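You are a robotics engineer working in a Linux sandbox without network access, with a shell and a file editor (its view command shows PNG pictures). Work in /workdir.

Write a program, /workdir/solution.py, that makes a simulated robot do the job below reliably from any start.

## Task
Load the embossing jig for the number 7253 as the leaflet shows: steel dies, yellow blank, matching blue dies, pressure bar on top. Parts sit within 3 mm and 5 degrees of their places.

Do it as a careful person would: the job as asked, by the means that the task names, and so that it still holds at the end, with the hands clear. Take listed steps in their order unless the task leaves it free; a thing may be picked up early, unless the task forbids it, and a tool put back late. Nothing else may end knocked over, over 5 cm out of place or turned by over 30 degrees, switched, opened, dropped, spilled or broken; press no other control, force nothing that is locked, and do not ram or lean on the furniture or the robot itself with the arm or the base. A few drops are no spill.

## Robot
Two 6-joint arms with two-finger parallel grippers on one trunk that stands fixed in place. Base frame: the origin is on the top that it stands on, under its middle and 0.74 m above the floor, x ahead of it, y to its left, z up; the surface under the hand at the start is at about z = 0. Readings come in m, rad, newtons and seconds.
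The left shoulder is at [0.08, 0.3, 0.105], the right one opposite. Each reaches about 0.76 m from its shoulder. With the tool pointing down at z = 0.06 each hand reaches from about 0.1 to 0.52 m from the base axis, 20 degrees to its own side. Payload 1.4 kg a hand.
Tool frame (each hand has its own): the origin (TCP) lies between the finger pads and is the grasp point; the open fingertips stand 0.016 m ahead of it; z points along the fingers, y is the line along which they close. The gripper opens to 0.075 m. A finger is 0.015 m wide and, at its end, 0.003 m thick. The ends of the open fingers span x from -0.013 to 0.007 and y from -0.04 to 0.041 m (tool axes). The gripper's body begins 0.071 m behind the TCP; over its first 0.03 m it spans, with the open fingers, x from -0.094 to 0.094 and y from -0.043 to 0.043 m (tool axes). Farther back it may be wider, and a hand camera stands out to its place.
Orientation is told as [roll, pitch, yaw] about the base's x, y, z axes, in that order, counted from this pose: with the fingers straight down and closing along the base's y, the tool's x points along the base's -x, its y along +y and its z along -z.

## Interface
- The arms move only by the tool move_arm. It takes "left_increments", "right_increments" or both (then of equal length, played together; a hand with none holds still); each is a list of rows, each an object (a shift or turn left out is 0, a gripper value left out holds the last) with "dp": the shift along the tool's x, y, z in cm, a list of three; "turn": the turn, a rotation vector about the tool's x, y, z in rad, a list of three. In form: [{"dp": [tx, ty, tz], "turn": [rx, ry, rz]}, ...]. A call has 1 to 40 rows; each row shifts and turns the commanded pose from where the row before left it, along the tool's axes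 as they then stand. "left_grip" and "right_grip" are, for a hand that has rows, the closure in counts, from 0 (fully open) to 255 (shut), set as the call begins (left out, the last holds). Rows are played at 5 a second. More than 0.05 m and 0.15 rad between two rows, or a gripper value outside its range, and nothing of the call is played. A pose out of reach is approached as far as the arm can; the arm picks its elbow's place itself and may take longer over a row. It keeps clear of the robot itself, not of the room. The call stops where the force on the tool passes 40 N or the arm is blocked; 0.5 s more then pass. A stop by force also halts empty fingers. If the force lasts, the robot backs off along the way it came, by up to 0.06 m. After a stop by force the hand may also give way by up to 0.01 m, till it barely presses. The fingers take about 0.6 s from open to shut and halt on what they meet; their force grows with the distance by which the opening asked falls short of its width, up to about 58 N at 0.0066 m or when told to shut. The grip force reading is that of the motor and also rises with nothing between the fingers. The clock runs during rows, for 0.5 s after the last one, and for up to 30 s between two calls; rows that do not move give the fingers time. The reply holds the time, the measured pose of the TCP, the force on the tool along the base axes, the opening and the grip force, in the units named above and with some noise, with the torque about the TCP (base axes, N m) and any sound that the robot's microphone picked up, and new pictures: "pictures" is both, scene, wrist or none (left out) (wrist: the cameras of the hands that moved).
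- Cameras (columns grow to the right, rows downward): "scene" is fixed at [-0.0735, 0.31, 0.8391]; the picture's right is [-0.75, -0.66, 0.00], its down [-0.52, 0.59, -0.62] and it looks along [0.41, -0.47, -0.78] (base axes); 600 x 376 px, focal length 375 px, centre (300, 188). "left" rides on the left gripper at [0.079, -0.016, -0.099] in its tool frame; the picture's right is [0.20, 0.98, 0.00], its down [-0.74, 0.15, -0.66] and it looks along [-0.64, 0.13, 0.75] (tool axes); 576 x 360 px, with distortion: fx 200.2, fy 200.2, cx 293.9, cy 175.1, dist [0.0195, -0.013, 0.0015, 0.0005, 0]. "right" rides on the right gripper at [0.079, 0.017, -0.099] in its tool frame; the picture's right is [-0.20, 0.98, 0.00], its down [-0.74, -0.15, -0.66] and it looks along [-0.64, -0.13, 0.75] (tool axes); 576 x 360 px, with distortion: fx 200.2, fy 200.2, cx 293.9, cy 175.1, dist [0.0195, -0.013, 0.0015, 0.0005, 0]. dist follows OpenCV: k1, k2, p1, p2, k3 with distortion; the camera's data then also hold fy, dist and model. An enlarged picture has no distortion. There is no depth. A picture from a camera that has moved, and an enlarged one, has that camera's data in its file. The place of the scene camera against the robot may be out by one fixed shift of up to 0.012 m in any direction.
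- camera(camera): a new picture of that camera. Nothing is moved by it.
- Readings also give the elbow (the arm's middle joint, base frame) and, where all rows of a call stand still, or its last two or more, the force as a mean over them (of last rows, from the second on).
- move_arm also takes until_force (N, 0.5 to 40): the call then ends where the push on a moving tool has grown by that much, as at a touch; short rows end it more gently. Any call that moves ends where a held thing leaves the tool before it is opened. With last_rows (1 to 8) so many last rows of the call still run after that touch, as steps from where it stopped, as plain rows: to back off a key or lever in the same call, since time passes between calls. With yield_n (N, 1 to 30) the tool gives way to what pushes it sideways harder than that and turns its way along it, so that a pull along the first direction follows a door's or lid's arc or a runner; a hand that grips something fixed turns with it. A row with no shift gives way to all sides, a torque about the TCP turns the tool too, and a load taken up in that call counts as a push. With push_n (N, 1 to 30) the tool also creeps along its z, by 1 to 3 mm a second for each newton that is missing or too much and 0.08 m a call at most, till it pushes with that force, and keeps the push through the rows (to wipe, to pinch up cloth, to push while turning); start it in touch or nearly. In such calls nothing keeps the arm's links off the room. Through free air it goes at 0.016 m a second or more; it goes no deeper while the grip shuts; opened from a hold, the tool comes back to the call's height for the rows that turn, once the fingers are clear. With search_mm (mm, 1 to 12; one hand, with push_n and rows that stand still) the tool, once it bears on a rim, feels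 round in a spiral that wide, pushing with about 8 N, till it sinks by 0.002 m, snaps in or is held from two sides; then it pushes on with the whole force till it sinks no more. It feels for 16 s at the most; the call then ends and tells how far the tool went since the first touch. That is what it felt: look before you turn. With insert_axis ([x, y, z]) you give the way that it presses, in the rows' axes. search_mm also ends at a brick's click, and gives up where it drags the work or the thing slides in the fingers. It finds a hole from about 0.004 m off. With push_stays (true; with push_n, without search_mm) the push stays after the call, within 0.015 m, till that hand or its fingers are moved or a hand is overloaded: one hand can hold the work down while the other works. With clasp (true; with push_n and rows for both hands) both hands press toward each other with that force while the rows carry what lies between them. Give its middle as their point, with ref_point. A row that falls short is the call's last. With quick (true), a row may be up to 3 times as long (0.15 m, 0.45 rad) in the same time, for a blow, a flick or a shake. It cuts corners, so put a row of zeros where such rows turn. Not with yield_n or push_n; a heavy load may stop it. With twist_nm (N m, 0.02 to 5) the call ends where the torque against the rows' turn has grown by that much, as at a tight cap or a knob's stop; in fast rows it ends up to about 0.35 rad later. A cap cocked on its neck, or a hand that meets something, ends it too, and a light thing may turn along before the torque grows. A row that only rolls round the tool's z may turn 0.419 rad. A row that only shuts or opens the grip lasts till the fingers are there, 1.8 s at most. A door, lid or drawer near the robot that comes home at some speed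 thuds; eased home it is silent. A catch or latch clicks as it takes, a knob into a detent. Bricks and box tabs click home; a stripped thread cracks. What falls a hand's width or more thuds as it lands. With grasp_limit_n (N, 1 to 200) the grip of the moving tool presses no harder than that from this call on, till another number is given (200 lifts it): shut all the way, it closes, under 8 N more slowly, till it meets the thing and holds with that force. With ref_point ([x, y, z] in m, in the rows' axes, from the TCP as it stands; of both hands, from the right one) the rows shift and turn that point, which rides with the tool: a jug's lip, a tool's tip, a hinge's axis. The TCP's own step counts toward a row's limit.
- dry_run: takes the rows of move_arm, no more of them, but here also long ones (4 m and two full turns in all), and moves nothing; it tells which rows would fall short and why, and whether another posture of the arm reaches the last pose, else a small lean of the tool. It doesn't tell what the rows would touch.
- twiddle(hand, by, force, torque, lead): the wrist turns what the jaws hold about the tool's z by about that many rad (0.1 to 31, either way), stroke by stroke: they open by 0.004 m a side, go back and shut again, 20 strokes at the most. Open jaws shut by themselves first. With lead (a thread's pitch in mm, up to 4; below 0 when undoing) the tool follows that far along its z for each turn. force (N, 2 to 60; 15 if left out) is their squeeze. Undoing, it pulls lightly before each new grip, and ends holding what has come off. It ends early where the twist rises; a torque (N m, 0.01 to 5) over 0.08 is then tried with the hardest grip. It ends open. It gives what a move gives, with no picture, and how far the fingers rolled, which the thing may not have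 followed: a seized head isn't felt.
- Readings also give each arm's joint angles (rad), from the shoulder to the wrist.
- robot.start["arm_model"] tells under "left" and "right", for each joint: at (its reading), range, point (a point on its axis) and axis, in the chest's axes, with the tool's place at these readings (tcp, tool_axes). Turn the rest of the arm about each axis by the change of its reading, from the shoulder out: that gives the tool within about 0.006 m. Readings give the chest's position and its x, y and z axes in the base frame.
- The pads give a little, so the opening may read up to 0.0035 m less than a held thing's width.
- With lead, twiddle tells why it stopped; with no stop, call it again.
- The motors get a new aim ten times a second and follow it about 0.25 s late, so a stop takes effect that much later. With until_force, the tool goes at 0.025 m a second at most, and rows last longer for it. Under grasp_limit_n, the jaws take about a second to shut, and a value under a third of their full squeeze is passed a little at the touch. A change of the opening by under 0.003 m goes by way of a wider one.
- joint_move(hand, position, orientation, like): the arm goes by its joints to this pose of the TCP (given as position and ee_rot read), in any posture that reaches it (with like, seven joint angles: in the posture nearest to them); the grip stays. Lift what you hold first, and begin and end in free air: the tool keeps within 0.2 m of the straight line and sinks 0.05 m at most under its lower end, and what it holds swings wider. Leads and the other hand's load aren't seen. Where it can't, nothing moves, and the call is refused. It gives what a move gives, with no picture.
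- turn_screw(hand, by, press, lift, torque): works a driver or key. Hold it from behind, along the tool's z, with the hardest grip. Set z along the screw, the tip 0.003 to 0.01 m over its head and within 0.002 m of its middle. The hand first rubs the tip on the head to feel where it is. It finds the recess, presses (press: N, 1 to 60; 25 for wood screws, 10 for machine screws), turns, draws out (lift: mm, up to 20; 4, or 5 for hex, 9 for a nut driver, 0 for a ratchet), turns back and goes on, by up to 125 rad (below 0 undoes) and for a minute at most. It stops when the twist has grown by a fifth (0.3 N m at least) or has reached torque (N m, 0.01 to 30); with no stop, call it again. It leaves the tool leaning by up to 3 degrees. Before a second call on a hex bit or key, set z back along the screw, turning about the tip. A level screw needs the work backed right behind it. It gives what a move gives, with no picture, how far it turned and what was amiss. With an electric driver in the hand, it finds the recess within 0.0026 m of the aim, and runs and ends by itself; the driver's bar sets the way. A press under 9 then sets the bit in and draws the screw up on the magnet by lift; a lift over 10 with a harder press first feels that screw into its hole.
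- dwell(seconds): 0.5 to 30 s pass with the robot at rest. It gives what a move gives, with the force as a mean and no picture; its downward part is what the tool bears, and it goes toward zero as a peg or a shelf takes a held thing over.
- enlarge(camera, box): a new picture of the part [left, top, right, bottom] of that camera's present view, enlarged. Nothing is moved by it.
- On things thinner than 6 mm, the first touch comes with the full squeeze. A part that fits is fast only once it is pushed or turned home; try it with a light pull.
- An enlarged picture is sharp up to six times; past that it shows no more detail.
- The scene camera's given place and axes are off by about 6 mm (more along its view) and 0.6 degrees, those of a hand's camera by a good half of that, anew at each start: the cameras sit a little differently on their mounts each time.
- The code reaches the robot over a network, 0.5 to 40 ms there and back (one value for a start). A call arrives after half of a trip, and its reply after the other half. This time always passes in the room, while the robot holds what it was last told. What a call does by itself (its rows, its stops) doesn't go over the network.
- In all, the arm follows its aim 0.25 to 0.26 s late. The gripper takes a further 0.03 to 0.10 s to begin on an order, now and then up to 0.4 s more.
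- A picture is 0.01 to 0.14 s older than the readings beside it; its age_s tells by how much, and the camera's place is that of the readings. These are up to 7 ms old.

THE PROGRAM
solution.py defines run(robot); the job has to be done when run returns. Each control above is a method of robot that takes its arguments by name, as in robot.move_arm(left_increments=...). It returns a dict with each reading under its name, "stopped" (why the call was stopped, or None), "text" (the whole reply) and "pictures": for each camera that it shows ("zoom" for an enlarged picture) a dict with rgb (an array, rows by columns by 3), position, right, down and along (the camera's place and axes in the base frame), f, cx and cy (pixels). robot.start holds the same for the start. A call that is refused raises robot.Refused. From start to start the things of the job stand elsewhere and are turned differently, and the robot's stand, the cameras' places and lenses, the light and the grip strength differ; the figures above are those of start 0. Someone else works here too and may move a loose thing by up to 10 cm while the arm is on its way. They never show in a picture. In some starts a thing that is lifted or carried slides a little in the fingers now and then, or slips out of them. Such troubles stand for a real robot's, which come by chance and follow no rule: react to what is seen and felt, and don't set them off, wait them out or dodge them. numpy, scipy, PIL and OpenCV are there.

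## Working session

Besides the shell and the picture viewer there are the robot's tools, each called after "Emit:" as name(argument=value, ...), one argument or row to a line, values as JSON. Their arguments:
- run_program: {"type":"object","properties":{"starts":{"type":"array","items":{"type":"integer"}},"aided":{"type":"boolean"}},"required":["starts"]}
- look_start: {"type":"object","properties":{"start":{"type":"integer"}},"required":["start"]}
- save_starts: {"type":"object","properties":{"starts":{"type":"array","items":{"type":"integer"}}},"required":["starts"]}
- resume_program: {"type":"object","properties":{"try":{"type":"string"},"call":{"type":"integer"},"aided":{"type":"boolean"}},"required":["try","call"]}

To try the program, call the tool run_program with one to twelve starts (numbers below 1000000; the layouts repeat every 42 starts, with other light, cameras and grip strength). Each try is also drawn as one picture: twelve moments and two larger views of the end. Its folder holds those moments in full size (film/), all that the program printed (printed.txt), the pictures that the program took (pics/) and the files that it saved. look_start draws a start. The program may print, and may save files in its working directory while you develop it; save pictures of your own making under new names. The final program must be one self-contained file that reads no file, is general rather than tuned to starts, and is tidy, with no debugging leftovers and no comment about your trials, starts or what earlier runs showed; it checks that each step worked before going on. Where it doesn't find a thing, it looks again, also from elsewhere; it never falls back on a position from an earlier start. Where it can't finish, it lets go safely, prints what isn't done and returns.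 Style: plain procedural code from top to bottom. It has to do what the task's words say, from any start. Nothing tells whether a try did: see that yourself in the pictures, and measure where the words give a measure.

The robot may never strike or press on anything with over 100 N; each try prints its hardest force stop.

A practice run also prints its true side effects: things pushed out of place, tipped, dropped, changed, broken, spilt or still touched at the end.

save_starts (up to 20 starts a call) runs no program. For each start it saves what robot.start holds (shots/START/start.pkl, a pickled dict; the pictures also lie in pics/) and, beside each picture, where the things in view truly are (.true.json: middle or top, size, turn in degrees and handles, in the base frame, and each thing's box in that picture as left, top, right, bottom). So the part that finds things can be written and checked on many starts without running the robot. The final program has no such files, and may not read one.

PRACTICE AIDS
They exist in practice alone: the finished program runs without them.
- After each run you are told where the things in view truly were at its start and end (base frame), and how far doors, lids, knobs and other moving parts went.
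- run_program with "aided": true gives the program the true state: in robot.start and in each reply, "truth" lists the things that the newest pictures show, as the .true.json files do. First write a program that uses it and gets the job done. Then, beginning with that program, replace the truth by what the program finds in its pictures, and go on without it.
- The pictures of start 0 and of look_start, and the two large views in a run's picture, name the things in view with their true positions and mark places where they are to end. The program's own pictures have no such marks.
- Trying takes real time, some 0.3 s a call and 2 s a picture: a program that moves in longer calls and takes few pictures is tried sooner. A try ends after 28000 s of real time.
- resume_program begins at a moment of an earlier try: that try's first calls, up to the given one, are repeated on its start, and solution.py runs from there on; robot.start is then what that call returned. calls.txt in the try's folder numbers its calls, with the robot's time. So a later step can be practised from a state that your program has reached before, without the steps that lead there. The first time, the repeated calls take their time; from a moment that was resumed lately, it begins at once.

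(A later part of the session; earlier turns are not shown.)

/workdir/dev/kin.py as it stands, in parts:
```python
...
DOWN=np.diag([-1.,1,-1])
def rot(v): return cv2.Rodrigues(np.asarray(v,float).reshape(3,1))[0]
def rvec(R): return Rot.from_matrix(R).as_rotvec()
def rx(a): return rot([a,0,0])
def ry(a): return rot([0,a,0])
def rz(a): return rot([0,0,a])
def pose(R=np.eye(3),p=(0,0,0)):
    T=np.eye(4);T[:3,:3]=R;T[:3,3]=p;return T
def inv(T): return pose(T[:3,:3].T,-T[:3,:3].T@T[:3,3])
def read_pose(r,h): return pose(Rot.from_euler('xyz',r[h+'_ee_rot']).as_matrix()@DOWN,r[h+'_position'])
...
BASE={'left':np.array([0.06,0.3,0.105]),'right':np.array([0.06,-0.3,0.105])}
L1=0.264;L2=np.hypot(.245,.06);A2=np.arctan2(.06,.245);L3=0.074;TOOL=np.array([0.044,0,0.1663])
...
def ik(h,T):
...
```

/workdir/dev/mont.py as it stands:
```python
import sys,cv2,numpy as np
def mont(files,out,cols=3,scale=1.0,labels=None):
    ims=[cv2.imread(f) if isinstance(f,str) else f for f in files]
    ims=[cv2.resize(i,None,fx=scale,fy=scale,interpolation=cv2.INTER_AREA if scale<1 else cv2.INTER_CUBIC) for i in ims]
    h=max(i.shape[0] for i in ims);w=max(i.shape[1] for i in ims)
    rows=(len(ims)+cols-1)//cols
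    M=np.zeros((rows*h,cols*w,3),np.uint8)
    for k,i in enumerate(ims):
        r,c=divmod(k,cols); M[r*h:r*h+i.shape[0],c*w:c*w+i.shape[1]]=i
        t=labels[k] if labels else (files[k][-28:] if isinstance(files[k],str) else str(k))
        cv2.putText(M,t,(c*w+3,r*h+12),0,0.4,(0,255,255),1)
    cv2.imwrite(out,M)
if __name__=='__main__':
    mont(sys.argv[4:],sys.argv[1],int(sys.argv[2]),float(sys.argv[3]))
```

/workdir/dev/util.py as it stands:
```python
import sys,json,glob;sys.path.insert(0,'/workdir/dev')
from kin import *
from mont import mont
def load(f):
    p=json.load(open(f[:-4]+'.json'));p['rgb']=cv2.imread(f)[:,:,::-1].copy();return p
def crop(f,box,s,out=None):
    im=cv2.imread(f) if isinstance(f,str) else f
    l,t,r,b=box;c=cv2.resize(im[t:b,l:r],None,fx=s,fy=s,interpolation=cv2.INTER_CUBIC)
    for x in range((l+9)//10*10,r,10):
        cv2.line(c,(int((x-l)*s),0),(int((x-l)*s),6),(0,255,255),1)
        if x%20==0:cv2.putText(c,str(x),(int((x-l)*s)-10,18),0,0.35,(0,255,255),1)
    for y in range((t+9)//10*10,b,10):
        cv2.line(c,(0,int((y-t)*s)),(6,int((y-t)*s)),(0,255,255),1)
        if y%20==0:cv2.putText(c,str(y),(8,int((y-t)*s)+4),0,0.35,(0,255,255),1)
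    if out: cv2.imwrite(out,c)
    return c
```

```bash
cd /workdir; cat dev/fit0.py; cat dev/t1.py; cat dev/t4.py
```

```text
from util import *
def ramp(x,a,b): return np.clip((x-a)/(b-a),0,1)
def prepare(p,T=None):
    rgb=p['rgb'].astype(np.float32);l=np.log(cv2.GaussianBlur(rgb,(0,0),0.7)+6)
    u=l[...,0]-l[...,1];v=l[...,2]-l[...,1]
    m=(u>0.15)&(u<0.6)&(v<-0.15)&(v>-0.65)&(l[...,1]>3.6)
    lum=l.mean(2)
    if m.mean()>0.08:
        u=u-np.clip(np.median(u[m])-0.33,-.1,.1);v=v-np.clip(np.median(v[m])+0.38,-.1,.1);lum=lum-np.median(lum[m])
    else: lum=lum-np.log(100)
    neutral=ramp(np.maximum(abs(u-0.02),abs(v+0.03)),0.22,0.13)
    M=dict(green=ramp(-(u+v),0.1,0.24)*ramp(u,0.14,0.02)*ramp(v,-0.7,-0.55),yellow=ramp(v,-0.6,-0.85)*ramp(u,0.5,0.38)*ramp(lum,-0.35,-0.1),
      red=ramp(u+0.85*v,0.18,0.4)*ramp(u,0.3,0.45),blue=ramp(v-u,0.25,0.55),gray=neutral*ramp(lum,0.5,0.25),white=neutral*ramp(lum,0.15,0.45),
      table=ramp(u,0.14,0.22)*ramp(v,-0.14,-0.24)*ramp(v,-0.8,-0.65)*ramp(u+0.85*v,0.3,0.18))
    M={k:x.astype(np.float32) for k,x in M.items()}
    return dict(rgb=rgb,lum=lum.astype(np.float32),maps=M,T=cam_pose(p) if T is None else T,f=p['f'],c=np.array([p['cx'],p['cy']]))
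def project(V,X):
    c=(np.asarray(X)-V['T'][:3,3])@V['T'][:3,:3];z=np.maximum(c[...,2:],1e-3)
    return V['f']*c[...,:2]/z+V['c']
def apply(T,X): return np.asarray(X,float)@T[:3,:3].T+T[:3,3]
def sample(im,uv):
    uv=(uv-0.5).astype(np.float32);return cv2.remap(im,uv[...,0],uv[...,1],cv2.INTER_LINEAR,borderMode=cv2.BORDER_REPLICATE)
def unit(v): return v/np.linalg.norm(v,axis=-1,keepdims=True)
def trace(poly,z,step,trim=0):
    P=[];N=[];poly=np.array(poly,float)
    for a,b in zip(poly,np.roll(poly,-1,0)):
        L=np.linalg.norm(b-a);t=(b-a)/L;n=max(1,int(round((L-2*trim)/step)))
        for s in trim+(np.arange(n)+.5)/n*(L-2*trim): P.append([*(a+t*s),z]);N.append([t[1],-t[0],0])
    return np.array(P),np.array(N)
def rect(a,b,x=0,y=0): return [(x-a,y-b),(x+a,y-b),(x+a,y+b),(x-a,y+b)]
def circle(x,y,r,z,n=20):
    a=np.arange(n)*2*np.pi/n;d=np.c_[np.cos(a),np.sin(a),0*a];return [x,y,z]+r*d,-d
def silhouette(P,N,eye,h,r=0):
    # P on the top outline; sides that face the eye show their lower edge
    t=np.cross([0,0,1],N);Q=P-r*N-[0,0,r]
    face=((eye-P)*N).sum(1)>0;Q[face,2]-=h-2*r
    m=unit(np.cross(t,Q-eye));m*=np.sign((m*(N+np.outer(np.where(face,-1,1),[0,0,1]))).sum(1))[:,None]
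    return Q+r*m,t,m,face
G=dict(pp=.05,py1=.026,py2=-.026,r1=.0028,r2=.0019,t1=.0017,t2=.0008,pz=.046,pz2=.046,px=.117,r3=.0048,t3=.0033,qz=.067,fh=0.,jo=0.,jh=0.016,jr=0.0015,sy=-0.045,sw=0.003,sl=0.1,sz=0.016,dh=0.014,big=0.00325,small=0.00235,hy=0.026,bx=0.117,br=0.0055,digit={},dz=0.016)
def edges(name,eye):
    out=[]
    def flat(P,N,kind): out.append((P,np.cross([0,0,1],N),N,kind))
    def box(a,b,h,step,trim,kind,r=0,fh=0):
        P,N=trace(rect(a,b),h,step,trim);Q,t,m,face=silhouette(P,N,eye,h,r);Q[face,2]+=fh
        out.append((Q[~face],t[~face],m[~face],kind));out.append((Q[face],t[face],m[face],kind+' foot'));return P[face],N[face]
    if name=='jig':
        box(.145+G['jo'],.05+G['jo'],G['jh'],.003,.004,'green',G['jr'],G['fh'])
        flat(*trace(rect(G['sl'],G['sw'],0,G['sy']),G['sz'],.003,.001),'yellow')
        for x,y,r,r0,top in [(x*G['pp'],y,r,r0,t) for x in(-1.5,-.5,.5,1.5) for y,r,r0,t in((G['py1'],G['r1'],G['t1'],G['pz']),(G['py2'],G['r2'],G['t2'],G['pz2']))]+[(x*G['px'],0,G['r3'],G['t3'],G['qz']) for x in(-1,1)]:
            d=unit(np.array([x-eye[0],y-eye[1],0]));m=np.cross(d,[0,0,1]);steep=np.hypot(x-eye[0],y-eye[1])<0.4*(eye[2]-top)
            if steep: continue
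            P=np.array([[x,y,top-dz]+sg*r*m for sg in(-1,1) for dz in(.0035,.005,.007,.009)]);N=np.repeat([-m,m],4,0)
            out.append((P,np.tile([0,0,1.],(8,1)),N,'pin'))
            N=np.array([d*np.cos(a)+m*np.sin(a) for a in(-.5,-.17,.17,.5)]);flat([x,y,top]+r0*N,N,'pin')
    elif name=='blank': box(.11,.0225,.001,.003,.005,'yellow')
    elif name=='bar':
        box(.13,.009,.014,.003,.004,'red')
        for x in(-1,1): flat(*circle(x*G['bx'],0,G['br'],.014),'red hole')
    else:
        c='gray' if name[0]=='s' else 'blue'
        P,N=box(.016,.034,G['dh'],.002,.003,c)
        flat(P,N,c+' crease')
        flat(*circle(0,G['hy'],G['big'],G['dh']),c+' hole');flat(*circle(0,-G['hy'],G['small'],G['dh'],16),c+' hole')
        if name in G['digit']:
            P,N=trace(G['digit'][name],G['dz'] if c=='gray' else G['dh'],.0015)
            flat(P,N,'white') if c=='gray' else flat(P,-N,'blue hole')
    return out
def seek(V,uv,n,kind,reach):
    s=np.arange(-np.ceil(reach)-4,np.ceil(reach)+4.01,0.5)
    at=uv[:,None]+n[:,None]*s[None,:,None]
    col=sample(V['rgb'],at);name=kind.split()[0];mem=sample(V['maps'][name],at) if name!='pin' else 1-sample(np.maximum(V['maps']['green'],0*V['maps']['table']),at)
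    g=np.linalg.norm(col[:,9:-7]-col[:,7:-9],axis=2)
    inner,outer=mem[:,3:-13],mem[:,13:-3];b=col.mean(2)+8;drop=np.log(b[:,4:-12]/b[:,12:-4])
    if 'hole' in kind: ok=inner*ramp(drop,0.05,0.3)
    elif 'crease' in kind: ok=inner*ramp(abs(drop),0.03,0.2)
    elif kind=='gray foot': ok=ramp(-drop,0.05,0.3)*(1-outer)
    elif kind=='pin': ok=inner*np.maximum(1-outer,ramp(drop,0.1,0.4))
    else: ok=inner*(1-outer)
    s=s[8:-8];rel=g/(b[:,8:-8]+20)
    peak=np.zeros_like(g,bool);peak[:,1:-1]=(g[:,1:-1]>=g[:,:-2])&(g[:,1:-1]>g[:,2:])
    score=peak*ok*np.sqrt(np.minimum(rel,0.5))*(rel>0.03)*np.exp(-0.7*(s/reach)**2)
    k=np.clip(score.argmax(1),2,len(s)-3);i=np.arange(len(k))
    w=np.stack([g[i,k+d] for d in(-2,-1,0,1,2)],1);w=np.maximum(w-0.5*w[:,2:3],0)+1e-9
    return s[k]+0.5*(w@np.arange(-2,3))/w.sum(1),(score[i,k]>0)*ok[i,k]*ramp(rel[i,k],0.02,0.12)
def measure(name,V,T,reach):
    eye=apply(inv(T),V['T'][:3,3]);R=[]
    H,W=V['lum'].shape
    for P,t,m,kind in edges(name,eye):
        if not len(P): continue
        X=apply(T,P);uv=project(V,X);d=unit(project(V,apply(T,P+1e-4*t))-uv);n=np.c_[d[:,1],-d[:,0]]
        n*=np.sign(((project(V,apply(T,P+1e-4*m))-uv)*n).sum(1))[:,None]
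        c=(X-V['T'][:3,3])@V['T'][:3,:3]
        ok=(uv>3).all(1)&(uv<[W-3,H-3]).all(1)&(c[:,2]>0.02)
        if 'mask' in V: ok&=sample(V['mask'],uv[None])[0]==0
        if not ok.any(): continue
        X,uv,n,c=X[ok],uv[ok],n[ok],c[ok]
        e,w=seek(V,uv,n,kind,reach)
        gc=np.c_[n,-(n*c[:,:2]).sum(1)/c[:,2]]*V['f']/c[:,2:];gw=gc@V['T'][:3,:3].T
        R.append((np.c_[gw,np.cross(X-T[:3,3],gw)],e,w*(0.5 if 'foot' in kind else 1),uv,n,[kind]*len(e),P[ok]))
    return [np.concatenate(x) for x in zip(*R)] if R else None
def fit(name,views,T0,sig=(0.02,0.1),reaches=(24,16,10,7,5,3.5,2.5,2,2)):
    T=T0.copy();prior=np.diag(1/np.repeat(sig,3)**2)
    for reach in reaches:
        ms=[m for m in(measure(name,V,T,reach) for V in views) if m]
        if not ms: return T,0,None
        J,e,w,uv,n,kind,P=[np.concatenate(x) for x in zip(*ms)]
        x0=np.r_[T[:3,3]-T0[:3,3],rvec(T[:3,:3]@T0[:3,:3].T)];x=np.zeros(6)
        for sc in reach*np.array([0.6,0.4,0.3,0.2,0.2]):
            ww=w/(1+((e-J@x)/sc)**2)**2/(0.25*reach)**2/4
            A=J.T@(J*ww[:,None])+prior;x=np.linalg.solve(A,J.T@(ww*e)-prior@x0)
        T=pose(rot(x[3:])@T[:3,:3],T[:3,3]+x[:3])
    r=e-J@x;good=(w>0.15)&(abs(r)<1)
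    return T,good.mean(),dict(J=J,r=r,w=w,uv=uv,n=n,kind=kind,P=P,good=good,cov=np.linalg.inv(A),rms=np.sqrt((r[good]**2).mean()) if good.any() else 9)
def draw(V,info,s=1):
    im=cv2.resize(V['rgb'][:,:,::-1].astype(np.uint8),None,fx=s,fy=s,interpolation=cv2.INTER_CUBIC)
    if info:
        for p,g in zip(info['uv'],info['good']): cv2.circle(im,(int(p[0]*s),int(p[1]*s)),1 if s<2 else 1,(0,255,0) if g else (255,0,255),-1)
    return im
def fingers_mask(V,tool,width,grow=4):
    m=np.zeros(V['lum'].shape,np.uint8)
    for s in(-1,1):
        P=[(x,s*(width/2+y),z) for z,x0,x1,th in((.019,-.008,.008,.004),(-.045,-.04,.024,.026),(-.075,-.09,.024,.026)) for x in(x0,x1) for y in(-.001,th)]
        cv2.fillConvexPoly(m,cv2.convexHull(np.clip(project(V,apply(tool,P)),-3e4,3e4).astype(np.int32)),255)
    return m
def best_fit(name,V,T0,span=0.015):
    best=None
    for dx,dy in((0,0),(1,0),(-1,0),(0,1),(0,-1)):
        T=T0.copy();T[:2,3]+=span*np.array([dx,dy]);r=fit(name,[V],T,reaches=(40,30,24,16,10,7,5,3.5,2.5,2,2))
        if best is None or r[1]>best[1]: best=r
        if best[1]>0.75: break
    return best
from util import *
from scipy.optimize import least_squares
def tipin(rgb,guess,rad):
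    s=4
    x0,y0=int(guess[0]-rad),int(guess[1]-rad)
    if x0<0 or y0<0: return None
    c=cv2.resize(rgb[y0:y0+3*rad,x0:x0+2*rad],None,fx=s,fy=s,interpolation=cv2.INTER_CUBIC).astype(float)
    d=c[...,0]-c[...,2];bg=np.median(d[:rad*s//2])
    if bg<30 or np.percentile(d[:rad*s//2],5)<25: return None
    m=(d<bg*0.55).astype(np.uint8);n,lab,st,_=cv2.connectedComponentsWithStats(m)
    k=1+np.argmax(st[1:,4]);ys,xs=np.nonzero(lab==k);t=ys.min()
    if t<2:return None
    return np.array([x0+(xs[ys<t+s*1.5].mean()+.5)/s,y0+t/s])
def und(p,uv):
    if 'dist' in p:
        K=np.array([[p['f'],0,p['cx']],[0,p['f'],p['cy']],[0,0,1]]);return cv2.undistortPoints(np.array([[uv]],float),K,np.array(p['dist'],float))[0,0]
    return (uv-[p['cx'],p['cy']])/p['f']
def pr(Tc,X):
    c=(np.array(X)-Tc[:3,3])@Tc[:3,:3];return c[:2]/c[2]
for h in ('left','right'):
  res=[];giv=[]
  for s in range(32):
    d=pickle.load(open(f'../shots/{s}/start.pkl','rb'));p=d['pictures'][h];Tc=inv(read_pose(d,h))@cam_pose(p)
    obs=[tipin(p['rgb'],pr(Tc,[0,y,0.016])*p['f']+[p['cx'],p['cy']],14) for y in(-.039,.039)]
    if any(o is None for o in obs): continue
    f=lambda t:np.concatenate([pr(Tc,np.array([0,y,0.016])+t)-und(p,o) for y,o in zip((-.039,.039),obs)])*200
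    r=least_squares(f,[0,0,0]);res.append(r.x*1000);giv.append(Tc[:3,3]*1000)
    print(h,s,obs,r.x*1000,r.fun.round(2),Tc[:3,3]*1000)
  print(np.mean(res,0),np.std(res,0),np.mean(giv,0),np.std(giv,0),np.std(np.array(res)-giv,0))
from fit0 import *
items=[];ims=[];flat=[]
for s in (14,5,25):
    for l in pickle.load(open(f'../runs/007_start{s}/log.pkl','rb')):
        t=l['thing']
        if 'die' not in t['name']: continue
        name='steel' if 'steel' in t['name'] else 'blue';V=prepare(l['pic'])
        T0=pose(rz(np.radians(t['yaw'])),[*t['centre'][:2],0])
        m=(V['maps']['white' if name=='steel' else 'blue']>0.5).astype(np.uint8);n,lab,st,cen=cv2.connectedComponentsWithStats(m)
        if n<2: continue
        k=1+np.argmax(st[1:,4]*np.exp(-((cen[1:]-[288,179])**2).sum(1)/150**2));d=V['T'][:3,:3]@np.r_[(cen[k]-V['c'])/V['f'],1]
        T0[:2,3]=(V['T'][:3,3]+d*(0.013-V['T'][2,3])/d[2])[:2]
        T,q,info=best_fit(name,V,T0,0.003)
        if q<0.7: print(s,name,q);continue
        items.append(dict(name=name,pic=l['pic'],T=T,s=s,q=q))
        if s==14: ims.append(draw(V,info))
        g=np.stack(np.meshgrid(np.arange(-18,18,0.2)+.1,-(np.arange(-36,36,0.2)+.1)),-1)/1000
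        flat.append(sample(V['rgb'],project(V,apply(T,np.dstack([g,g[...,:1]*0+0.014]))))[:,:,::-1].astype(np.uint8))
pickle.dump(items,open('../tmp/dies.pkl','wb'));mont(ims[4:16:2]+ims[-3:],'../tmp/m.png',3);mont(flat,'../tmp/m2.png',18,0.55)
```

View /workdir/tmp/m2.png

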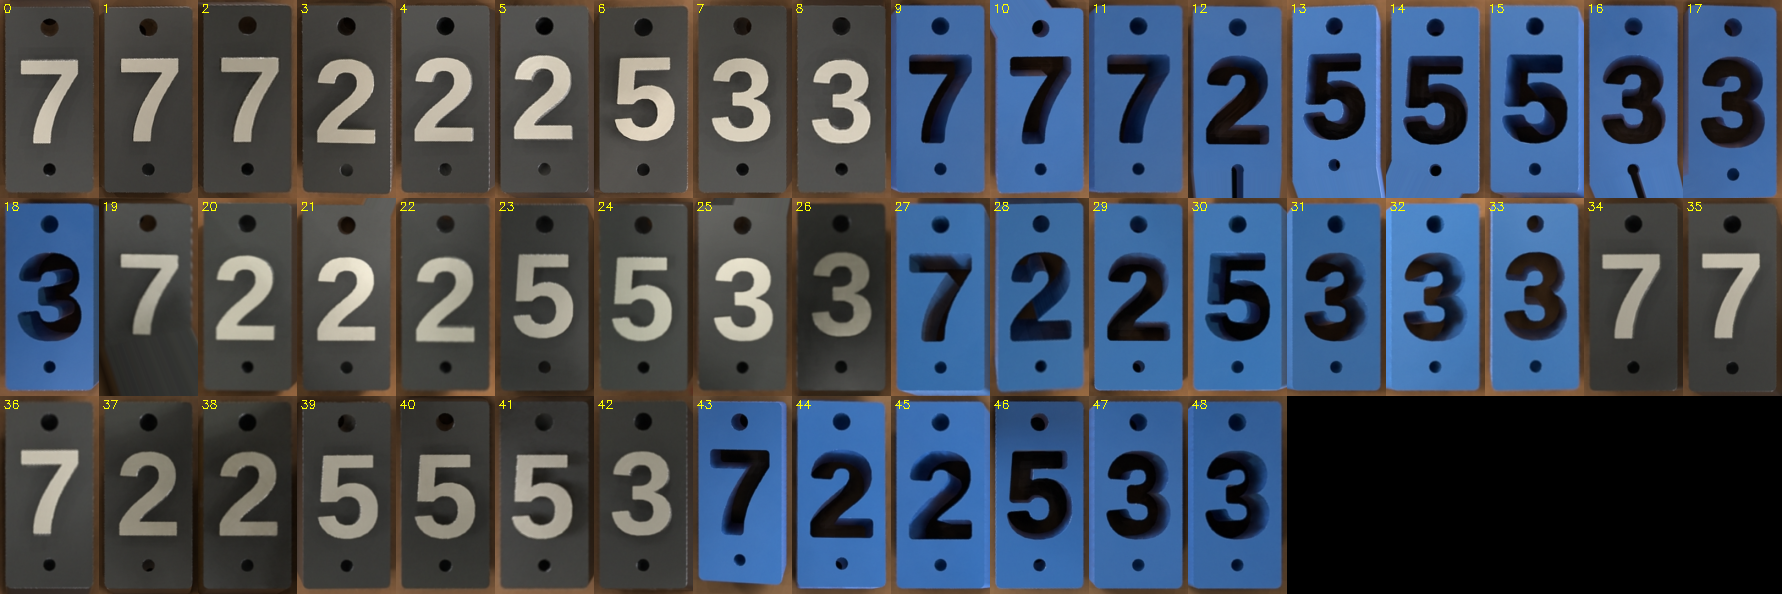

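View /workdir/tmp/m.png

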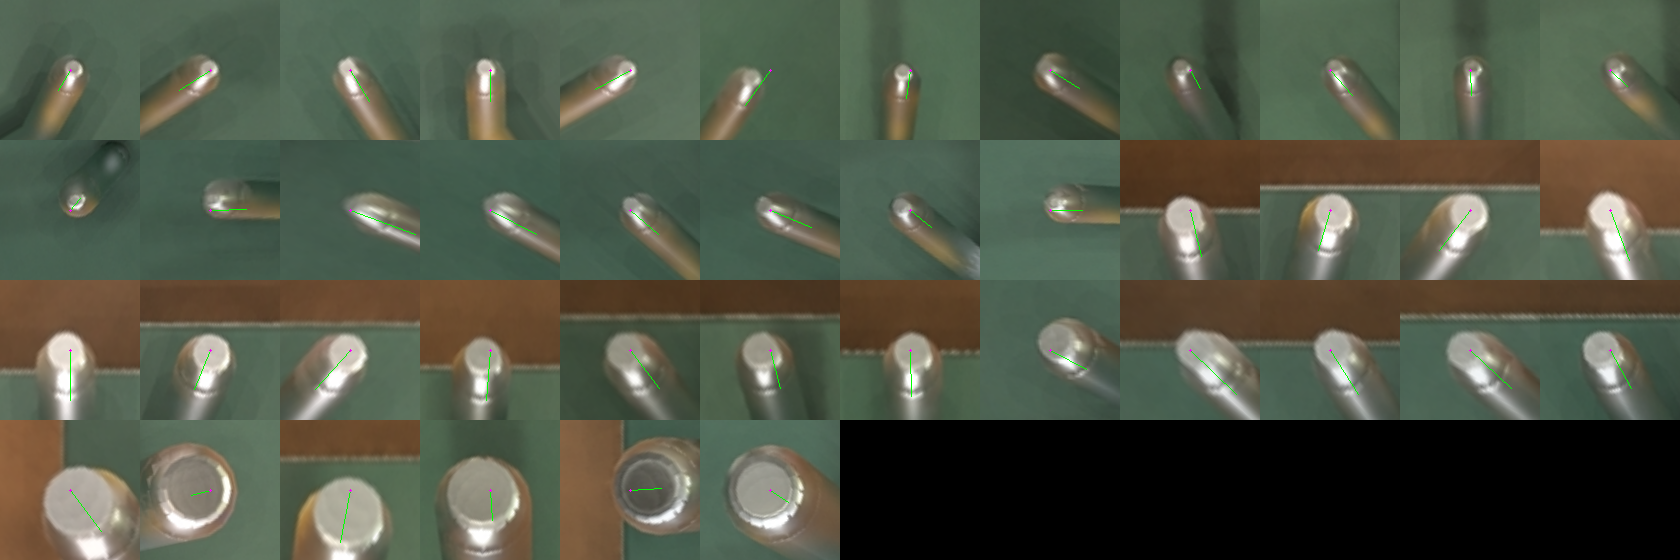

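View /workdir/start0/pics/000_scene.png

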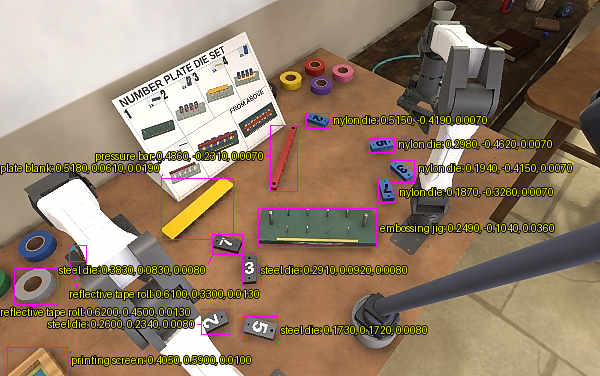

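```bash
cd /workdir; cat dev/e3.py dev/e2.py; cat shots/0/pics/000_scene.true.json | head -c 3500; ls start0 start0/pics pics
```

```text
def project(p,X):
    T=cam_pose(p);c=(np.asarray(X)-T[:3,3])@T[:3,:3]
    return np.c_[p['f']*c[:,0]/c[:,2]+p['cx'],p['f']*c[:,1]/c[:,2]+p['cy']],c[:,2]
def run(robot):
    r=robot.start;C={h:read_pose(r,h) for h in BASE};log=[]
    home={h:C[h].copy() for h in BASE};truth=r['truth']
    CAM={h:inv(C[h])@cam_pose(r['pictures'][h]) for h in BASE}
    rng=np.random.default_rng(1)
    def go(h,T,**k):
        nonlocal r
        r=robot.move_arm(**{h+'_increments':rows_between(C[h],T)+[{}]},**k);C[h]=T.copy()
    def view(h,aim,zmin,lean):
        for k in range(3000):
            yaw=rng.uniform(-2.5,2.5);z=rng.uniform(zmin,zmin+0.015)
            R=rot([rng.uniform(-.2,.2),rng.uniform(-.3,.3),0])@rz(yaw)@DOWN
            d=R@np.array([-lean,0,1]);c=aim-d/abs(d[2])*(z+0.1-aim[2])
            T=pose(R,c-R@CAM[h][:3,3])
            if reach_margin(h,T)<0.08 or T[2,3]<zmin or T[0,3]>0.47 or T[0,3]<0.18: continue
            v=rvec(C[h][:3,:3].T@R);A=C[h].copy();B=T.copy();A[2,3]=max(A[2,3],0.11);B[2,3]=max(B[2,3],0.11)
            if all(reach_margin(h,pose(A[:3,:3]@rot(v*s),A[:3,3]*(1-s)+B[:3,3]*s))>0.02 for s in np.linspace(0,1,20)):
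                go(h,A);go(h,B);go(h,T);return True
    def shoot(h,t,box):
        z=robot.enlarge(camera=h,box=[int(b) for b in box])['pictures']['zoom']
        log.append(dict(h=h,thing=t,r={k:v for k,v in r.items() if k not in('pictures',)},pic=z));return z
    def pix(h,X):
        p=dict(robot.start['pictures'][h]);Tc=read_pose(r,h)@CAM[h]
        p.update(position=Tc[:3,3],right=Tc[:3,0],down=Tc[:3,1],along=Tc[:3,2])
        return project(p,[X])[0][0]
    def boxat(u,w):
        c=np.clip(u,[w,w/1.6],[576-w,360-w/1.6]);return [c[0]-w,c[1]-w/1.6,c[0]+w,c[1]+w/1.6]
    for h in BASE:
        for t in truth:
            if (t['centre'][1]>0)!=(h=='left') : continue
            J=pose(rz(np.radians(t['yaw'])),t['centre'])
            if 'die' in t['name']: aims=[[0,0,.007]]*3
            elif 'bar' in t['name']: aims=[[-.11,0,.007],[.11,0,.007],[0,0,0]]
            elif 'blank' in t['name']: aims=[[-.1,0,0],[.1,0,0],[0,0,0]]
            elif 'jig' in t['name']: aims=[[x,0,0] for x in(-.11,-.06,0,.06,.11)]
            else: continue
            for k,a in enumerate(aims):
                X=J[:3,:3]@a+J[:3,3]
                if not view(h,X,0.1 if 'jig' in t['name'] else 0.06,[0.3,0.25,0.45][k%3]): continue
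                u=pix(h,X)
                shoot(h,t,boxat(u,110 if 'die' in t['name'] else 250))
                if 'die' not in t['name']: shoot(h,t,boxat(u,80))
        A=C[h].copy();A[2,3]=0.12;go(h,A);go(h,home[h])
    pickle.dump(log,open('log.pkl','wb'))
def project(p,X):
    T=cam_pose(p);c=(np.asarray(X)-T[:3,3])@T[:3,:3]
    return np.c_[p['f']*c[:,0]/c[:,2]+p['cx'],p['f']*c[:,1]/c[:,2]+p['cy']],c[:,2]
def run(robot):
    T0=time.time()
    r=robot.start;C={h:read_pose(r,h) for h in BASE};log=[]
    home={h:C[h].copy() for h in BASE}
    CAM={h:inv(C[h])@cam_pose(r['pictures'][h]) for h in BASE}
    jig=[t for t in r['truth'] if 'jig' in t['name']][0] if isinstance(r['truth'],list) else None
    print(type(r['truth']),str(r['truth'])[:300])
    J=pose(rz(np.radians(jig['yaw'])),[*jig['centre'][:2],0])
    rng=np.random.default_rng(1)
    def go(h,T,**k):
        nonlocal r
        r=robot.move_arm(**{h+'_increments':rows_between(C[h],T)+[{}]},**k);C[h]=T.copy()
    for h in BASE:
        n=0
        while n<14:
            yaw=rng.uniform(-2.5,2.5);z=rng.uniform(0.11,0.17)
            R=rot([rng.uniform(-.3,.3),rng.uniform(-.3,.3),0])@rz(yaw)@DOWN
            aim=J[:3,3]+[rng.uniform(-.06,.06),rng.uniform(-.06,.06),0]
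            d=R@np.array([-0.3,0,1]);c=aim-d/abs(d[2])*(z+0.1)
            T=pose(R,c-R@CAM[h][:3,3])
            if reach_margin(h,T)<0.08 or T[2,3]<0.115 or T[0,3]>0.4 or T[0,3]<0.2: continue
            ok=True
            v=rvec(C[h][:3,:3].T@R)
            for s in np.linspace(0,1,20):
                if reach_margin(h,pose(C[h][:3,:3]@rot(v*s),C[h][:3,3]*(1-s)+T[:3,3]*s))<0.02: ok=False
            if not ok: continue
            go(h,T);n+=1
            p=dict(robot.start['pictures'][h]);Tc=read_pose(r,h)@CAM[h]
            p.update(position=Tc[:3,3],right=Tc[:3,0],down=Tc[:3,1],along=Tc[:3,2])
            X=np.array([[x,y,zz] for x in(-.15,.15) for y in (-.06,.06) for zz in (0,.07)])@J[:3,:3].T+J[:3,3]
            uv,_=project(p,X);lo=np.clip(uv.min(0),0,[576,360]);hi=np.clip(uv.max(0),0,[576,280])
            z=robot.enlarge(camera=h,box=[int(lo[0]),int(lo[1]),int(hi[0]),int(hi[1])])['pictures']['zoom']
            log.append(dict(h=h,cmd=T,r={k:v for k,v in r.items() if k not in('pictures',)},pic=z,J=J))
        go(h,home[h])
    pickle.dump(log,open('log.pkl','wb'))
    print('real',time.time()-T0,T0%10000)
{"time_s": 0.0, "things": [{"name": "embossing jig", "centre": [0.249, -0.104, 0.036], "size": [0.29, 0.1, 0.071], "yaw": -140.0, "tilt": 0, "foot_top_z": [0.0, 0.071], "box": [258, 208, 376, 247]}, {"name": "plate blank", "centre": [0.518, 0.061, 0.019], "size": [0.22, 0.045, 0.001], "yaw": -85.0, "tilt": 0, "foot_top_z": [0.018, 0.019], "box": [161, 178, 233, 239]}, {"name": "pressure bar", "centre": [0.486, -0.231, 0.007], "size": [0.26, 0.018, 0.014], "yaw": 119.0, "tilt": 0, "foot_top_z": [0.0, 0.014], "box": [270, 125, 297, 191]}, {"name": "steel die", "centre": [0.383, 0.083, 0.008], "size": [0.032, 0.068, 0.016], "yaw": -63.0, "tilt": 0, "foot_top_z":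 [0.0, 0.016], "box": [212, 234, 242, 254]}, {"name": "steel die", "centre": [0.26, 0.234, 0.008], "size": [0.032, 0.068, 0.016], "yaw": -21.0, "tilt": 0, "foot_top_z": [0.0, 0.016], "box": [201, 309, 229, 334]}, {"name": "steel die", "centre": [0.173, 0.172, 0.008], "size": [0.032, 0.068, 0.016], "yaw": 118.0, "tilt": 0, "foot_top_z": [0.0, 0.016], "box": [243, 316, 277, 341]}, {"name": "steel die", "centre": [0.291, 0.092, 0.008], "size": [0.032, 0.068, 0.016], "yaw": -133.0, "tilt": 0, "foot_top_z": [0.0, 0.016], "box": [242, 255, 257, 285]}, {"name": "nylon die", "centre": [0.187, -0.326, 0.007], "size": [0.032, 0.068, 0.014], "yaw": 47.0, "tilt": 0, "foot_top_z": [0.0, 0.014], "box": [378, 179, 395, 202]}, {"name": "nylon die", "centre": [0.515, -0.419, 0.007], "size": [0.032, 0.068, 0.014], "yaw": 105.0, "tilt": 0, "foot_top_z": [0.0, 0.014], "box": [306, 113, 329, 128]}, {"name": "nylon die", "centre": [0.298, -0.462, 0.007], "size": [0.032, 0.068, 0.014], "yaw": 147.0, "tilt": 0, "foot_top_z": [0.0, 0.014], "box": [369, 138, 394, 152]}, {"name": "nylon die", "centre": [0.194, -0.415, 0.007], "size": [0.032, 0.068, 0.014], "yaw": 76.0, "tilt": 0, "foot_top_z": [0.0, 0.014], "box": [389, 160, 414, 182]}, {"name": "reflective tape roll", "centre": [0.61, 0.33, 0.013], "size": [0.076, 0.076, 0.025], "yaw": -180.0, "tilt": 0, "foot_top_z": [0.0, 0.025], "box": [69, 245, 86, 261]}, {"name": "wooden batten", "centre": [0.518, 0.061, 0.009], "size": [0.16, 0.024, 0.018], "yaw": -85.0, "tilt": 0, "foot_top_z": [0.0, 0.018]}, {"name": "reflective tape roll", "centre": [0.62, 0.45, 0.013], "size": [0.076, 0.076, 0.025], "yaw": -180.0, "tilt": 0, "foot_top_z": [0.0, 0.025], "box": [14, 268, 57, 304]}, {"name": "printing screen", "centre": [0.405, 0.59, 0.01], "size": [0.19,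 0.13, 0.02], "yaw": -87.0, "tilt": 0, "foot_top_z": [0.0, 0.02], "box": [7, 347, 67, 376]}, {"name": "reflective tape roll", "centre": [0.71, 0.28, 0.013], "size": [0.076, 0.076, 0.025], "yaw": 180.0, "tilt": 0, "foot_top_z": [0.0, 0.025]}]}pics:

start0:
pics

start0/pics:
000_left.json
000_left.png
000_right.json
000_right.png
000_scene.json
000_scene.png
```

```bash
cd /workdir/dev; python3 -c "
import pickle
d=pickle.load(open('../tmp/jigfits.pkl','rb'));print(type(d),len(d));x=d[0];print({k:(type(v),getattr(v,'shape',None)) for k,v in x.items()});print(x['r'].keys() if 'r' in x else '')
"; cat t2.py; cat t3.py; python3 -c "
import pickle
d=pickle.load(open('../shots/0/start.pkl','rb'));print(d['arm_model']['left'])"
```

```text
<class 'list'> 168
{'s': (<class 'int'>, None), 'h': (<class 'str'>, None), 'q': (<class 'numpy.float64'>, ()), 'T': (<class 'numpy.ndarray'>, (4, 4)), 'info': (<class 'dict'>, None), 'cam': (<class 'numpy.ndarray'>, (4, 4)), 'J': (<class 'numpy.ndarray'>, (4, 4)), 'r': (<class 'dict'>, None), 'cmd': (<class 'numpy.ndarray'>, (4, 4)), 'f': (<class 'float'>, None)}
dict_keys(['stopped', 'text', 'time_s', 'left_position', 'left_ee_rot', 'left_contact_force', 'left_ft_torque', 'left_gripper_width', 'left_grip_force', 'left_joint angles', 'left_elbow', 'right_position', 'right_ee_rot', 'right_contact_force', 'right_ft_torque', 'right_gripper_width', 'right_grip_force', 'right_joint angles', 'right_elbow', "left joints allow a turn about the tool's z of", 'chest position', 'chest axes', 'truth'])
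from fit0 import *
out=[];ims=[]
for s in (2,5,9,12,14,24):
    L=pickle.load(open(f'../runs/006_start{s}/log.pkl','rb'))
    for i,l in enumerate(L):
        V=prepare(l['pic']);T,q,info=best_fit('jig',V,l['J'])
        tool=read_pose(l['r'],l['h']);true=l['J']@inv(T)@tool
        sd=np.sqrt(np.diag(info['cov']))
        if s==2: print(s,l['h'],'%.2f %.2f'%(q,info['rms']),'dp',(1000*(true[:3,3]-tool[:3,3])).round(1),'dr',np.degrees(rvec(true[:3,:3]@tool[:3,:3].T)).round(2),'sd',(sd[:3]*1000).round(2),np.degrees(sd[3:]).round(2),(1000*(inv(tool)@V['T'])[:3,3]).round(1))
        out.append(dict(s=s,h=l['h'],q=q,T=T,info=info,cam=V['T'],J=l['J'],r=l['r'],cmd=l['cmd'],f=V['f']))
        if s==2 and i%3==0: ims.append(draw(V,info))
pickle.dump(out,open('../tmp/jigfits.pkl','wb'));mont(ims[:9],'../tmp/m.png',3)
print(np.sort([o['q'] for o in out]).round(2))
from fit0 import *
import fit0
def allpts(name,V,T):
    eye=apply(inv(T),V['T'][:3,3]);return np.concatenate([e[0] for e in edges(name,eye)])
def refine(items,keys,iters=3):
    for it in range(iters):
        A=np.zeros((len(keys),)*2);b=np.zeros(len(keys));rm=[]
        for I in items:
            name,Vs=I['name'],I['V'];V=Vs[0]
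            I['T'],q,info=fit(name,Vs,I['T'],reaches=(4,3,2.5,2,2));T=I['T']
            if q<0.5: continue
            P0=allpts(name,V,T);idx=[np.argmin(((P0-p)**2).sum(1)) for p in info['P']]
            D=[]
            for k in keys:
                G[k]+=2e-6;P1=allpts(name,V,T);G[k]-=2e-6
                if len(P1)!=len(P0): D.append(np.zeros(len(idx)));continue
                d=(((P1[idx]-P0[idx])@T[:3,:3].T)*info['J'][:,:3]).sum(1)/2e-6
                D.append(np.where(abs(d)>5e4,0,d))
            D=np.array(D).T;w=info['w']/(1+(info['r']/0.6)**2)**2;J=info['J']
            D=D-J@np.linalg.solve(J.T@(J*w[:,None]),J.T@(D*w[:,None]))
            A+=D.T@(D*w[:,None]);b+=D.T@(w*info['r']);rm.append(info['rms'])
        x=np.linalg.solve(A+np.eye(len(keys))*1e3,b)
        for k,d in zip(keys,x): G[k]+=d
        print(len(rm),np.mean(rm).round(3),{k:round(float(G[k])*1000,2) for k in keys})
if __name__=='__main__':
    F=pickle.load(open('../tmp/jigfits.pkl','rb'));items=[];k=0
    for s in (2,5,9,12,14,24):
        for l in pickle.load(open(f'../runs/006_start{s}/log.pkl','rb')):
            if F[k]['q']>0.75 and k%2==0: items.append(dict(name='jig',V=[prepare(l['pic'])],T=F[k]['T']))
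            k+=1
    for I in pickle.load(open('../tmp/jigz.pkl','rb')):
        A=prepare(I['A']);items.append(dict(name='jig',V=[A,prepare(I['B'],A['T'])],T=I['T']))
    items=items[::2][:-7]+items[-15:]
    refine(items,['jh','jr','fh','jo','sy','sw','sl','py1','py2','r1','r2','t1','t2','pz','pz2','px','r3','t3','qz'],6)
{'at': [0.00908, 0.43511, 0.0, 1.28369, 1.42942, 1.56329, 0.01065], 'range': [[-2.58309, 3.01942], [-1.53589, 2.05949], [0.0, 0.0], [0.03491, 3.05433], [-1.53589, 1.53589], [0.03491, 3.10669], [-2.05949, 2.05949]], 'point': [[0.06, 0.3, -0.0409], [0.08, 0.2998, 0.0], [0.08, 0.2998, 0.0], [0.1913, 0.2988, 0.2394], [0.4424, 0.2965, 0.2626], [0.4814, 0.2962, 0.1884], [0.4417, 0.2963, 0.1533]], 'axis': [[0.0, 0.0, -1.0], [0.0091, 1.0, 0.0], [0.0, 0.0, 0.0], [0.0091, 1.0, 0.0], [0.0091, 1.0, 0.0], [0.9999, -0.0091, -0.0067], [0.0068, 0.0075, 1.0]], 'slides': [False, False, False, False, False, False, False], 'tcp': [0.3968, 0.2952, 0.0226], 'tool_axes': [[-1.0, -0.0016, 0.0068], [-0.0017, 1.0, -0.0074], [-0.0068, -0.0075, -1.0]]}
```

```bash
cd /workdir/dev; cat >> kin.py <<'E'
def fk(h,q):
    a,q2,q3,q4,s,t=q;p=q2+q3+q4-np.pi;e=q2+q3-A2
    r=0.02+L1*np.sin(q2)+L2*np.sin(e)-L3*np.sin(p);z=L1*np.cos(q2)+L2*np.cos(e)-L3*np.cos(p)
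    R=rz(a)@ry(p)@rx(s)@rz(t)@DOWN
    return pose(R,BASE[h]+[r*np.cos(a),r*np.sin(a),z]+R@TOOL)
E
cat > t7.py <<'E'
from util import *
from scipy.optimize import least_squares
F=[f for f in pickle.load(open('../tmp/jigfits.pkl','rb')) if f['q']>0.6]
groups={}
for f in F:
    h=f['h'];Tr=read_pose(f['r'],h);f['qr']=ik(h,Tr);f['qc']=ik(h,f['cmd']);f['Tr']=Tr
    j=np.array(f['r'][h+'_joint angles']);f['j']=j[[0,1,3,4,5,6]]
    f['CJ']=inv(f['cam'])@f['T'];f['X']=inv(Tr)@f['cam']
    groups.setdefault((f['s'],h),[]).append(f)
def dT(x): return pose(rot(x[3:]),x[:3])
for k,g in groups.items():
    sg=np.array([-1,1,1,1,1,1]) if k[1]=='left' else np.array([1,1,1,1,1,-1])
    D=np.array([f['qr']-sg*(f['j']-[0,0,0,0,np.pi/2,0]) for f in g]);D2=np.array([f['qr'][4]+(f['j'][4]-np.pi/2) for f in g])
    X=np.array([np.r_[f['X'][:3,3]*1000,np.degrees(rvec(g[0]['X'][:3,:3].T@f['X'][:3,:3]))] for f in g])
    print(k,len(g),np.degrees(D.std(0)).round(2),np.degrees(D2.std()).round(2),X.mean(0).round(1),X.std(0).round(2))
def levers(h,q):
    T=fk(h,q);a=q[0];u=np.array([np.cos(a),np.sin(a),0]);v=np.array([-np.sin(a),np.cos(a),0])
    c=T[:3,:3]@(np.array([-0.03,0,-0.11])+TOOL);p=q[1]+q[2]+q[3]-np.pi
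    l4=c@u-L3*np.sin(p);l3=L2*np.sin(q[1]+q[2]-A2);l2=L1*np.sin(q[1])
    return np.array([0,l2*2+l3*1.3+l4*0.8,l3*1.3+l4*.8,l4*.8,c@v*.8,0])
for mode in ('given cam','const cam','given+flex','given+flex+slack'):
  allr=[]
  for k,g in groups.items():
    h=k[1];X0=g[0]['X']
    def res(x,raw=False):
        out=[]
        J=g[0]['J']@dT(x[12:18])
        for f in g:
            q=f['qr']+x[:6]
            if 'flex' in mode: q=q+x[18:24]*levers(h,f['qr'])
            if 'slack' in mode: q=q+x[24:30]*(f['qc']-f['qr'])
            C=fk(h,q)@(X0 if mode=='const cam' else f['X'])@dT(x[6:12])
            P=C@f['CJ'];out.append(np.r_[(P[:3,3]-J[:3,3])*1000,np.degrees(rvec(P[:3,:3]@J[:3,:3].T))*3])
        if raw: return np.array(out)
        return np.r_[np.ravel(out),x[:6]/0.03,x[6:9]/.004,x[9:12]/.007,x[12:14]/.0005,x[14]/.0003,x[15:17]/.001,x[17]/.008,x[18:24]/.03,x[24:30]/.5]
    r=least_squares(res,np.zeros(30),loss='soft_l1');R=res(r.x,True);allr.append(R)
    if mode in('given+flex',): print(k,np.degrees(r.x[:6]).round(1),(r.x[6:9]*1000).round(1),np.degrees(r.x[9:12]).round(1),r.x[19:23].round(3),R.std(0).round(1))
    if 'slack' in mode: print(k,r.x[24:30].round(2))
  R=np.concatenate(allr);print(mode,R.std(0),1.48*np.median(abs(R),0))
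E
python3 t7.py
```

```text
(2, 'left') 14 [0.04 0.05 0.08 0.07 0.03 0.04] 15.02 [ 79.3 -16.  -99.5   0.1   0.1   0. ] [1.11 0.65 0.22 0.09 0.08 0.05]
(2, 'right') 14 [ 0.04  0.06  0.07  0.05 17.21  0.04] 0.05 [ 79.2  16.3 -99.1   0.    0.1   0. ] [0.23 0.28 0.21 0.07 0.07 0.07]
(5, 'left') 14 [0.04 0.05 0.07 0.06 0.04 0.05] 15.18 [ 79.2 -16.1 -99.5  -0.   -0.   -0. ] [0.96 0.85 0.24 0.04 0.04 0.03]
(5, 'right') 14 [ 0.03  0.07  0.08  0.07 17.18  0.05] 0.05 [ 79.1  16.2 -98.9  -0.   -0.   -0. ] [0.29 0.22 0.18 0.03 0.03 0.02]
(9, 'left') 13 [0.04 0.05 0.08 0.05 0.05 0.05] 13.58 [ 79.5 -16.5 -99.6   0.   -0.   -0. ] [0.79 1.49 0.27 0.05 0.03 0.03]
(9, 'right') 14 [ 0.04  0.04  0.06  0.08 17.13  0.05] 0.06 [ 78.8  16.2 -98.8   0.    0.    0.1] [0.24 0.24 0.19 0.04 0.04 0.04]
(12, 'left') 14 [0.04 0.04 0.08 0.04 0.06 0.05] 14.95 [ 79.1 -16.1 -99.4   0.3   0.   -0. ] [0.91 0.57 0.23 0.15 0.07 0.09]
(12, 'right') 14 [ 0.03  0.04  0.06  0.06 17.16  0.04] 0.05 [ 80.   16.5 -98.3   0.1   0.1   0. ] [0.25 0.19 0.19 0.11 0.1  0.09]
(14, 'left') 14 [0.03 0.05 0.08 0.07 0.06 0.06] 14.86 [ 79.3 -15.8 -99.4  -0.1   0.    0.1] [1.48 0.87 0.2  0.05 0.05 0.04]
(14, 'right') 14 [ 0.02  0.05  0.08  0.05 17.12  0.05] 0.04 [ 80.2  16.4 -97.9  -0.1   0.   -0. ] [0.4  0.36 0.19 0.06 0.04 0.04]
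(24, 'left') 13 [0.05 0.04 0.05 0.05 0.05 0.04] 14.8 [ 78.8 -16.6 -99.1   0.1   0.1   0.1] [0.79 0.88 0.19 0.06 0.09 0.07]
(24, 'right') 13 [ 0.04  0.05  0.08  0.05 17.74  0.06] 0.06 [ 79.   16.6 -98.9  -0.1   0.    0.1] [0.3  0.28 0.17 0.07 0.05 0.08]
given cam [1.1241 1.4808 1.8206 0.8235 1.8788 0.8547] [0.9195 1.1477 0.9674 0.6713 0.9402 0.7128]
const cam [1.1235 1.4678 1.78   0.827  1.8888 0.8552] [0.9111 1.138  0.9813 0.7092 0.9406 0.7382]
(2, 'left') [-1.4  0.8  0.9 -1.4  3.9 -3. ] [-1.3 -0.3  7. ] [-0.3 -0.2 -0. ] [-0.017  0.025  0.01  -0.004] [1.3 0.8 2.  1.  2.5 1.1]
(2, 'right') [-0.5  0.2  1.3 -0.6  0.   0. ] [-0.1  0.2  2.2] [0.6 0.2 0.2] [-0.002  0.008  0.008 -0.007] [0.9 1.4 0.6 0.5 0.5 0.5]
(5, 'left') [-0.8 -2.8  3.4 -4.1  0.4  0.6] [-2.8  0.6  1.5] [-0.3  0.2  0.2] [ 0.029  0.018  0.012 -0.01 ] [1.4 1.3 1.  0.9 3.  1.5]
(5, 'right') [ 0.8 -1.6  2.7 -3.5  1.   5. ] [ 0.3 -1.  -4.7] [ 0.1  0.  -0.1] [ 0.027  0.004  0.01  -0.008] [1.1 0.9 1.  0.4 0.7 0.6]
(9, 'left') [ 0.7  2.7 -0.2  1.2  2.1 -0.2] [ 0.3 -3.1 -2.2] [ 0.3 -0.2 -0.1] [-0.039  0.019  0.003  0.003] [1.6 2.9 2.5 1.1 2.6 0.8]
(9, 'right') [-1.1  0.4  0.9  1.   0.1 -2.4] [1.6 0.6 6.9] [-0.2 -0.1 -0. ] [-0.001  0.005  0.008 -0.006] [0.9 1.5 0.9 0.8 1.3 0.5]
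(12, 'left') [ 0.6  1.5  0.6  0.8  0.5 -1.9] [ 0.6 -0.3  4. ] [ 0.2 -0.3 -0.2] [-0.019  0.017  0.006 -0.006] [1.2 0.8 1.7 0.9 2.2 1. ]
(12, 'right') [-0.1 -0.2  1.2 -1.1 -0.2 -0.7] [3.3 5.  4. ] [-0.2  0.1  0.1] [ 0.005  0.009  0.009 -0.006] [0.8 0.9 0.3 0.5 0.8 0.5]
(14, 'left') [-0.8  0.4  0.9 -1.5  1.5 -2.2] [1.5 0.5 2.5] [-0.1 -0.2 -0.1] [-0.002  0.022  0.009 -0.006] [1.  0.7 1.5 0.8 2.3 1. ]
(14, 'right') [ 1.2 -0.2  1.3 -1.7 -2.5 -2.2] [0.2 6.9 2.8] [ 0.  -0.5 -0.2] [ 0.01   0.003  0.002 -0.012] [0.9 1.1 0.7 0.5 0.7 0.5]
(24, 'left') [ 0.4 -0.5  1.8 -0.7  0.8  1.1] [ 2.2 -0.7  4.8] [-0.   0.  -0.1] [0.004 0.01  0.001 0.002] [1.2 2.5 1.9 1.4 2.7 0.9]
(24, 'right') [-0.8  0.2  1.   0.3 -0.8 -1.5] [ 4.2 -2.9 11.3] [ 0.2 -0.1 -0.1] [-0.     0.007  0.006 -0.001] [0.9 1.2 0.9 0.8 0.6 0.6]
given+flex [1.1335 1.4925 1.4034 0.8624 1.9293 0.8507] [0.836  1.006  0.8955 0.651  0.9624 0.7154]
(2, 'left') [-0.36  0.05 -0.05  0.08 -0.19 -0.26]
(2, 'right') [-0.58 -0.07  0.02  0.08 -0.2  -0.07]
(5, 'left') [-0.51  0.   -0.    0.23 -0.01 -0.34]
(5, 'right') [-0.54 -0.19 -0.24 -0.15 -0.21 -0.07]
(9, 'left') [-0.18  0.23  0.13  0.04  0.42 -0.16]
(9, 'right') [-0.55 -0.09 -0.05 -0.   -0.34 -0.  ]
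(12, 'left') [-0.21 -0.05 -0.2  -0.18  0.04 -0.19]
(12, 'right') [-0.48 -0.07 -0.05  0.01 -0.18 -0.05]
(14, 'left') [-0.46  0.05 -0.03  0.13 -0.05 -0.18]
(14, 'right') [-0.57 -0.09 -0.05  0.07 -0.3  -0.18]
(24, 'left') [-0.14 -0.08  0.05 -0.01  0.04 -0.27]
(24, 'right') [-0.52 -0.11 -0.13 -0.11 -0.25  0.06]
given+flex+slack [1.0159 1.3069 1.3714 0.856  1.8886 0.6083] [0.7077 0.7713 0.6482 0.5909 0.8623 0.4346]
```

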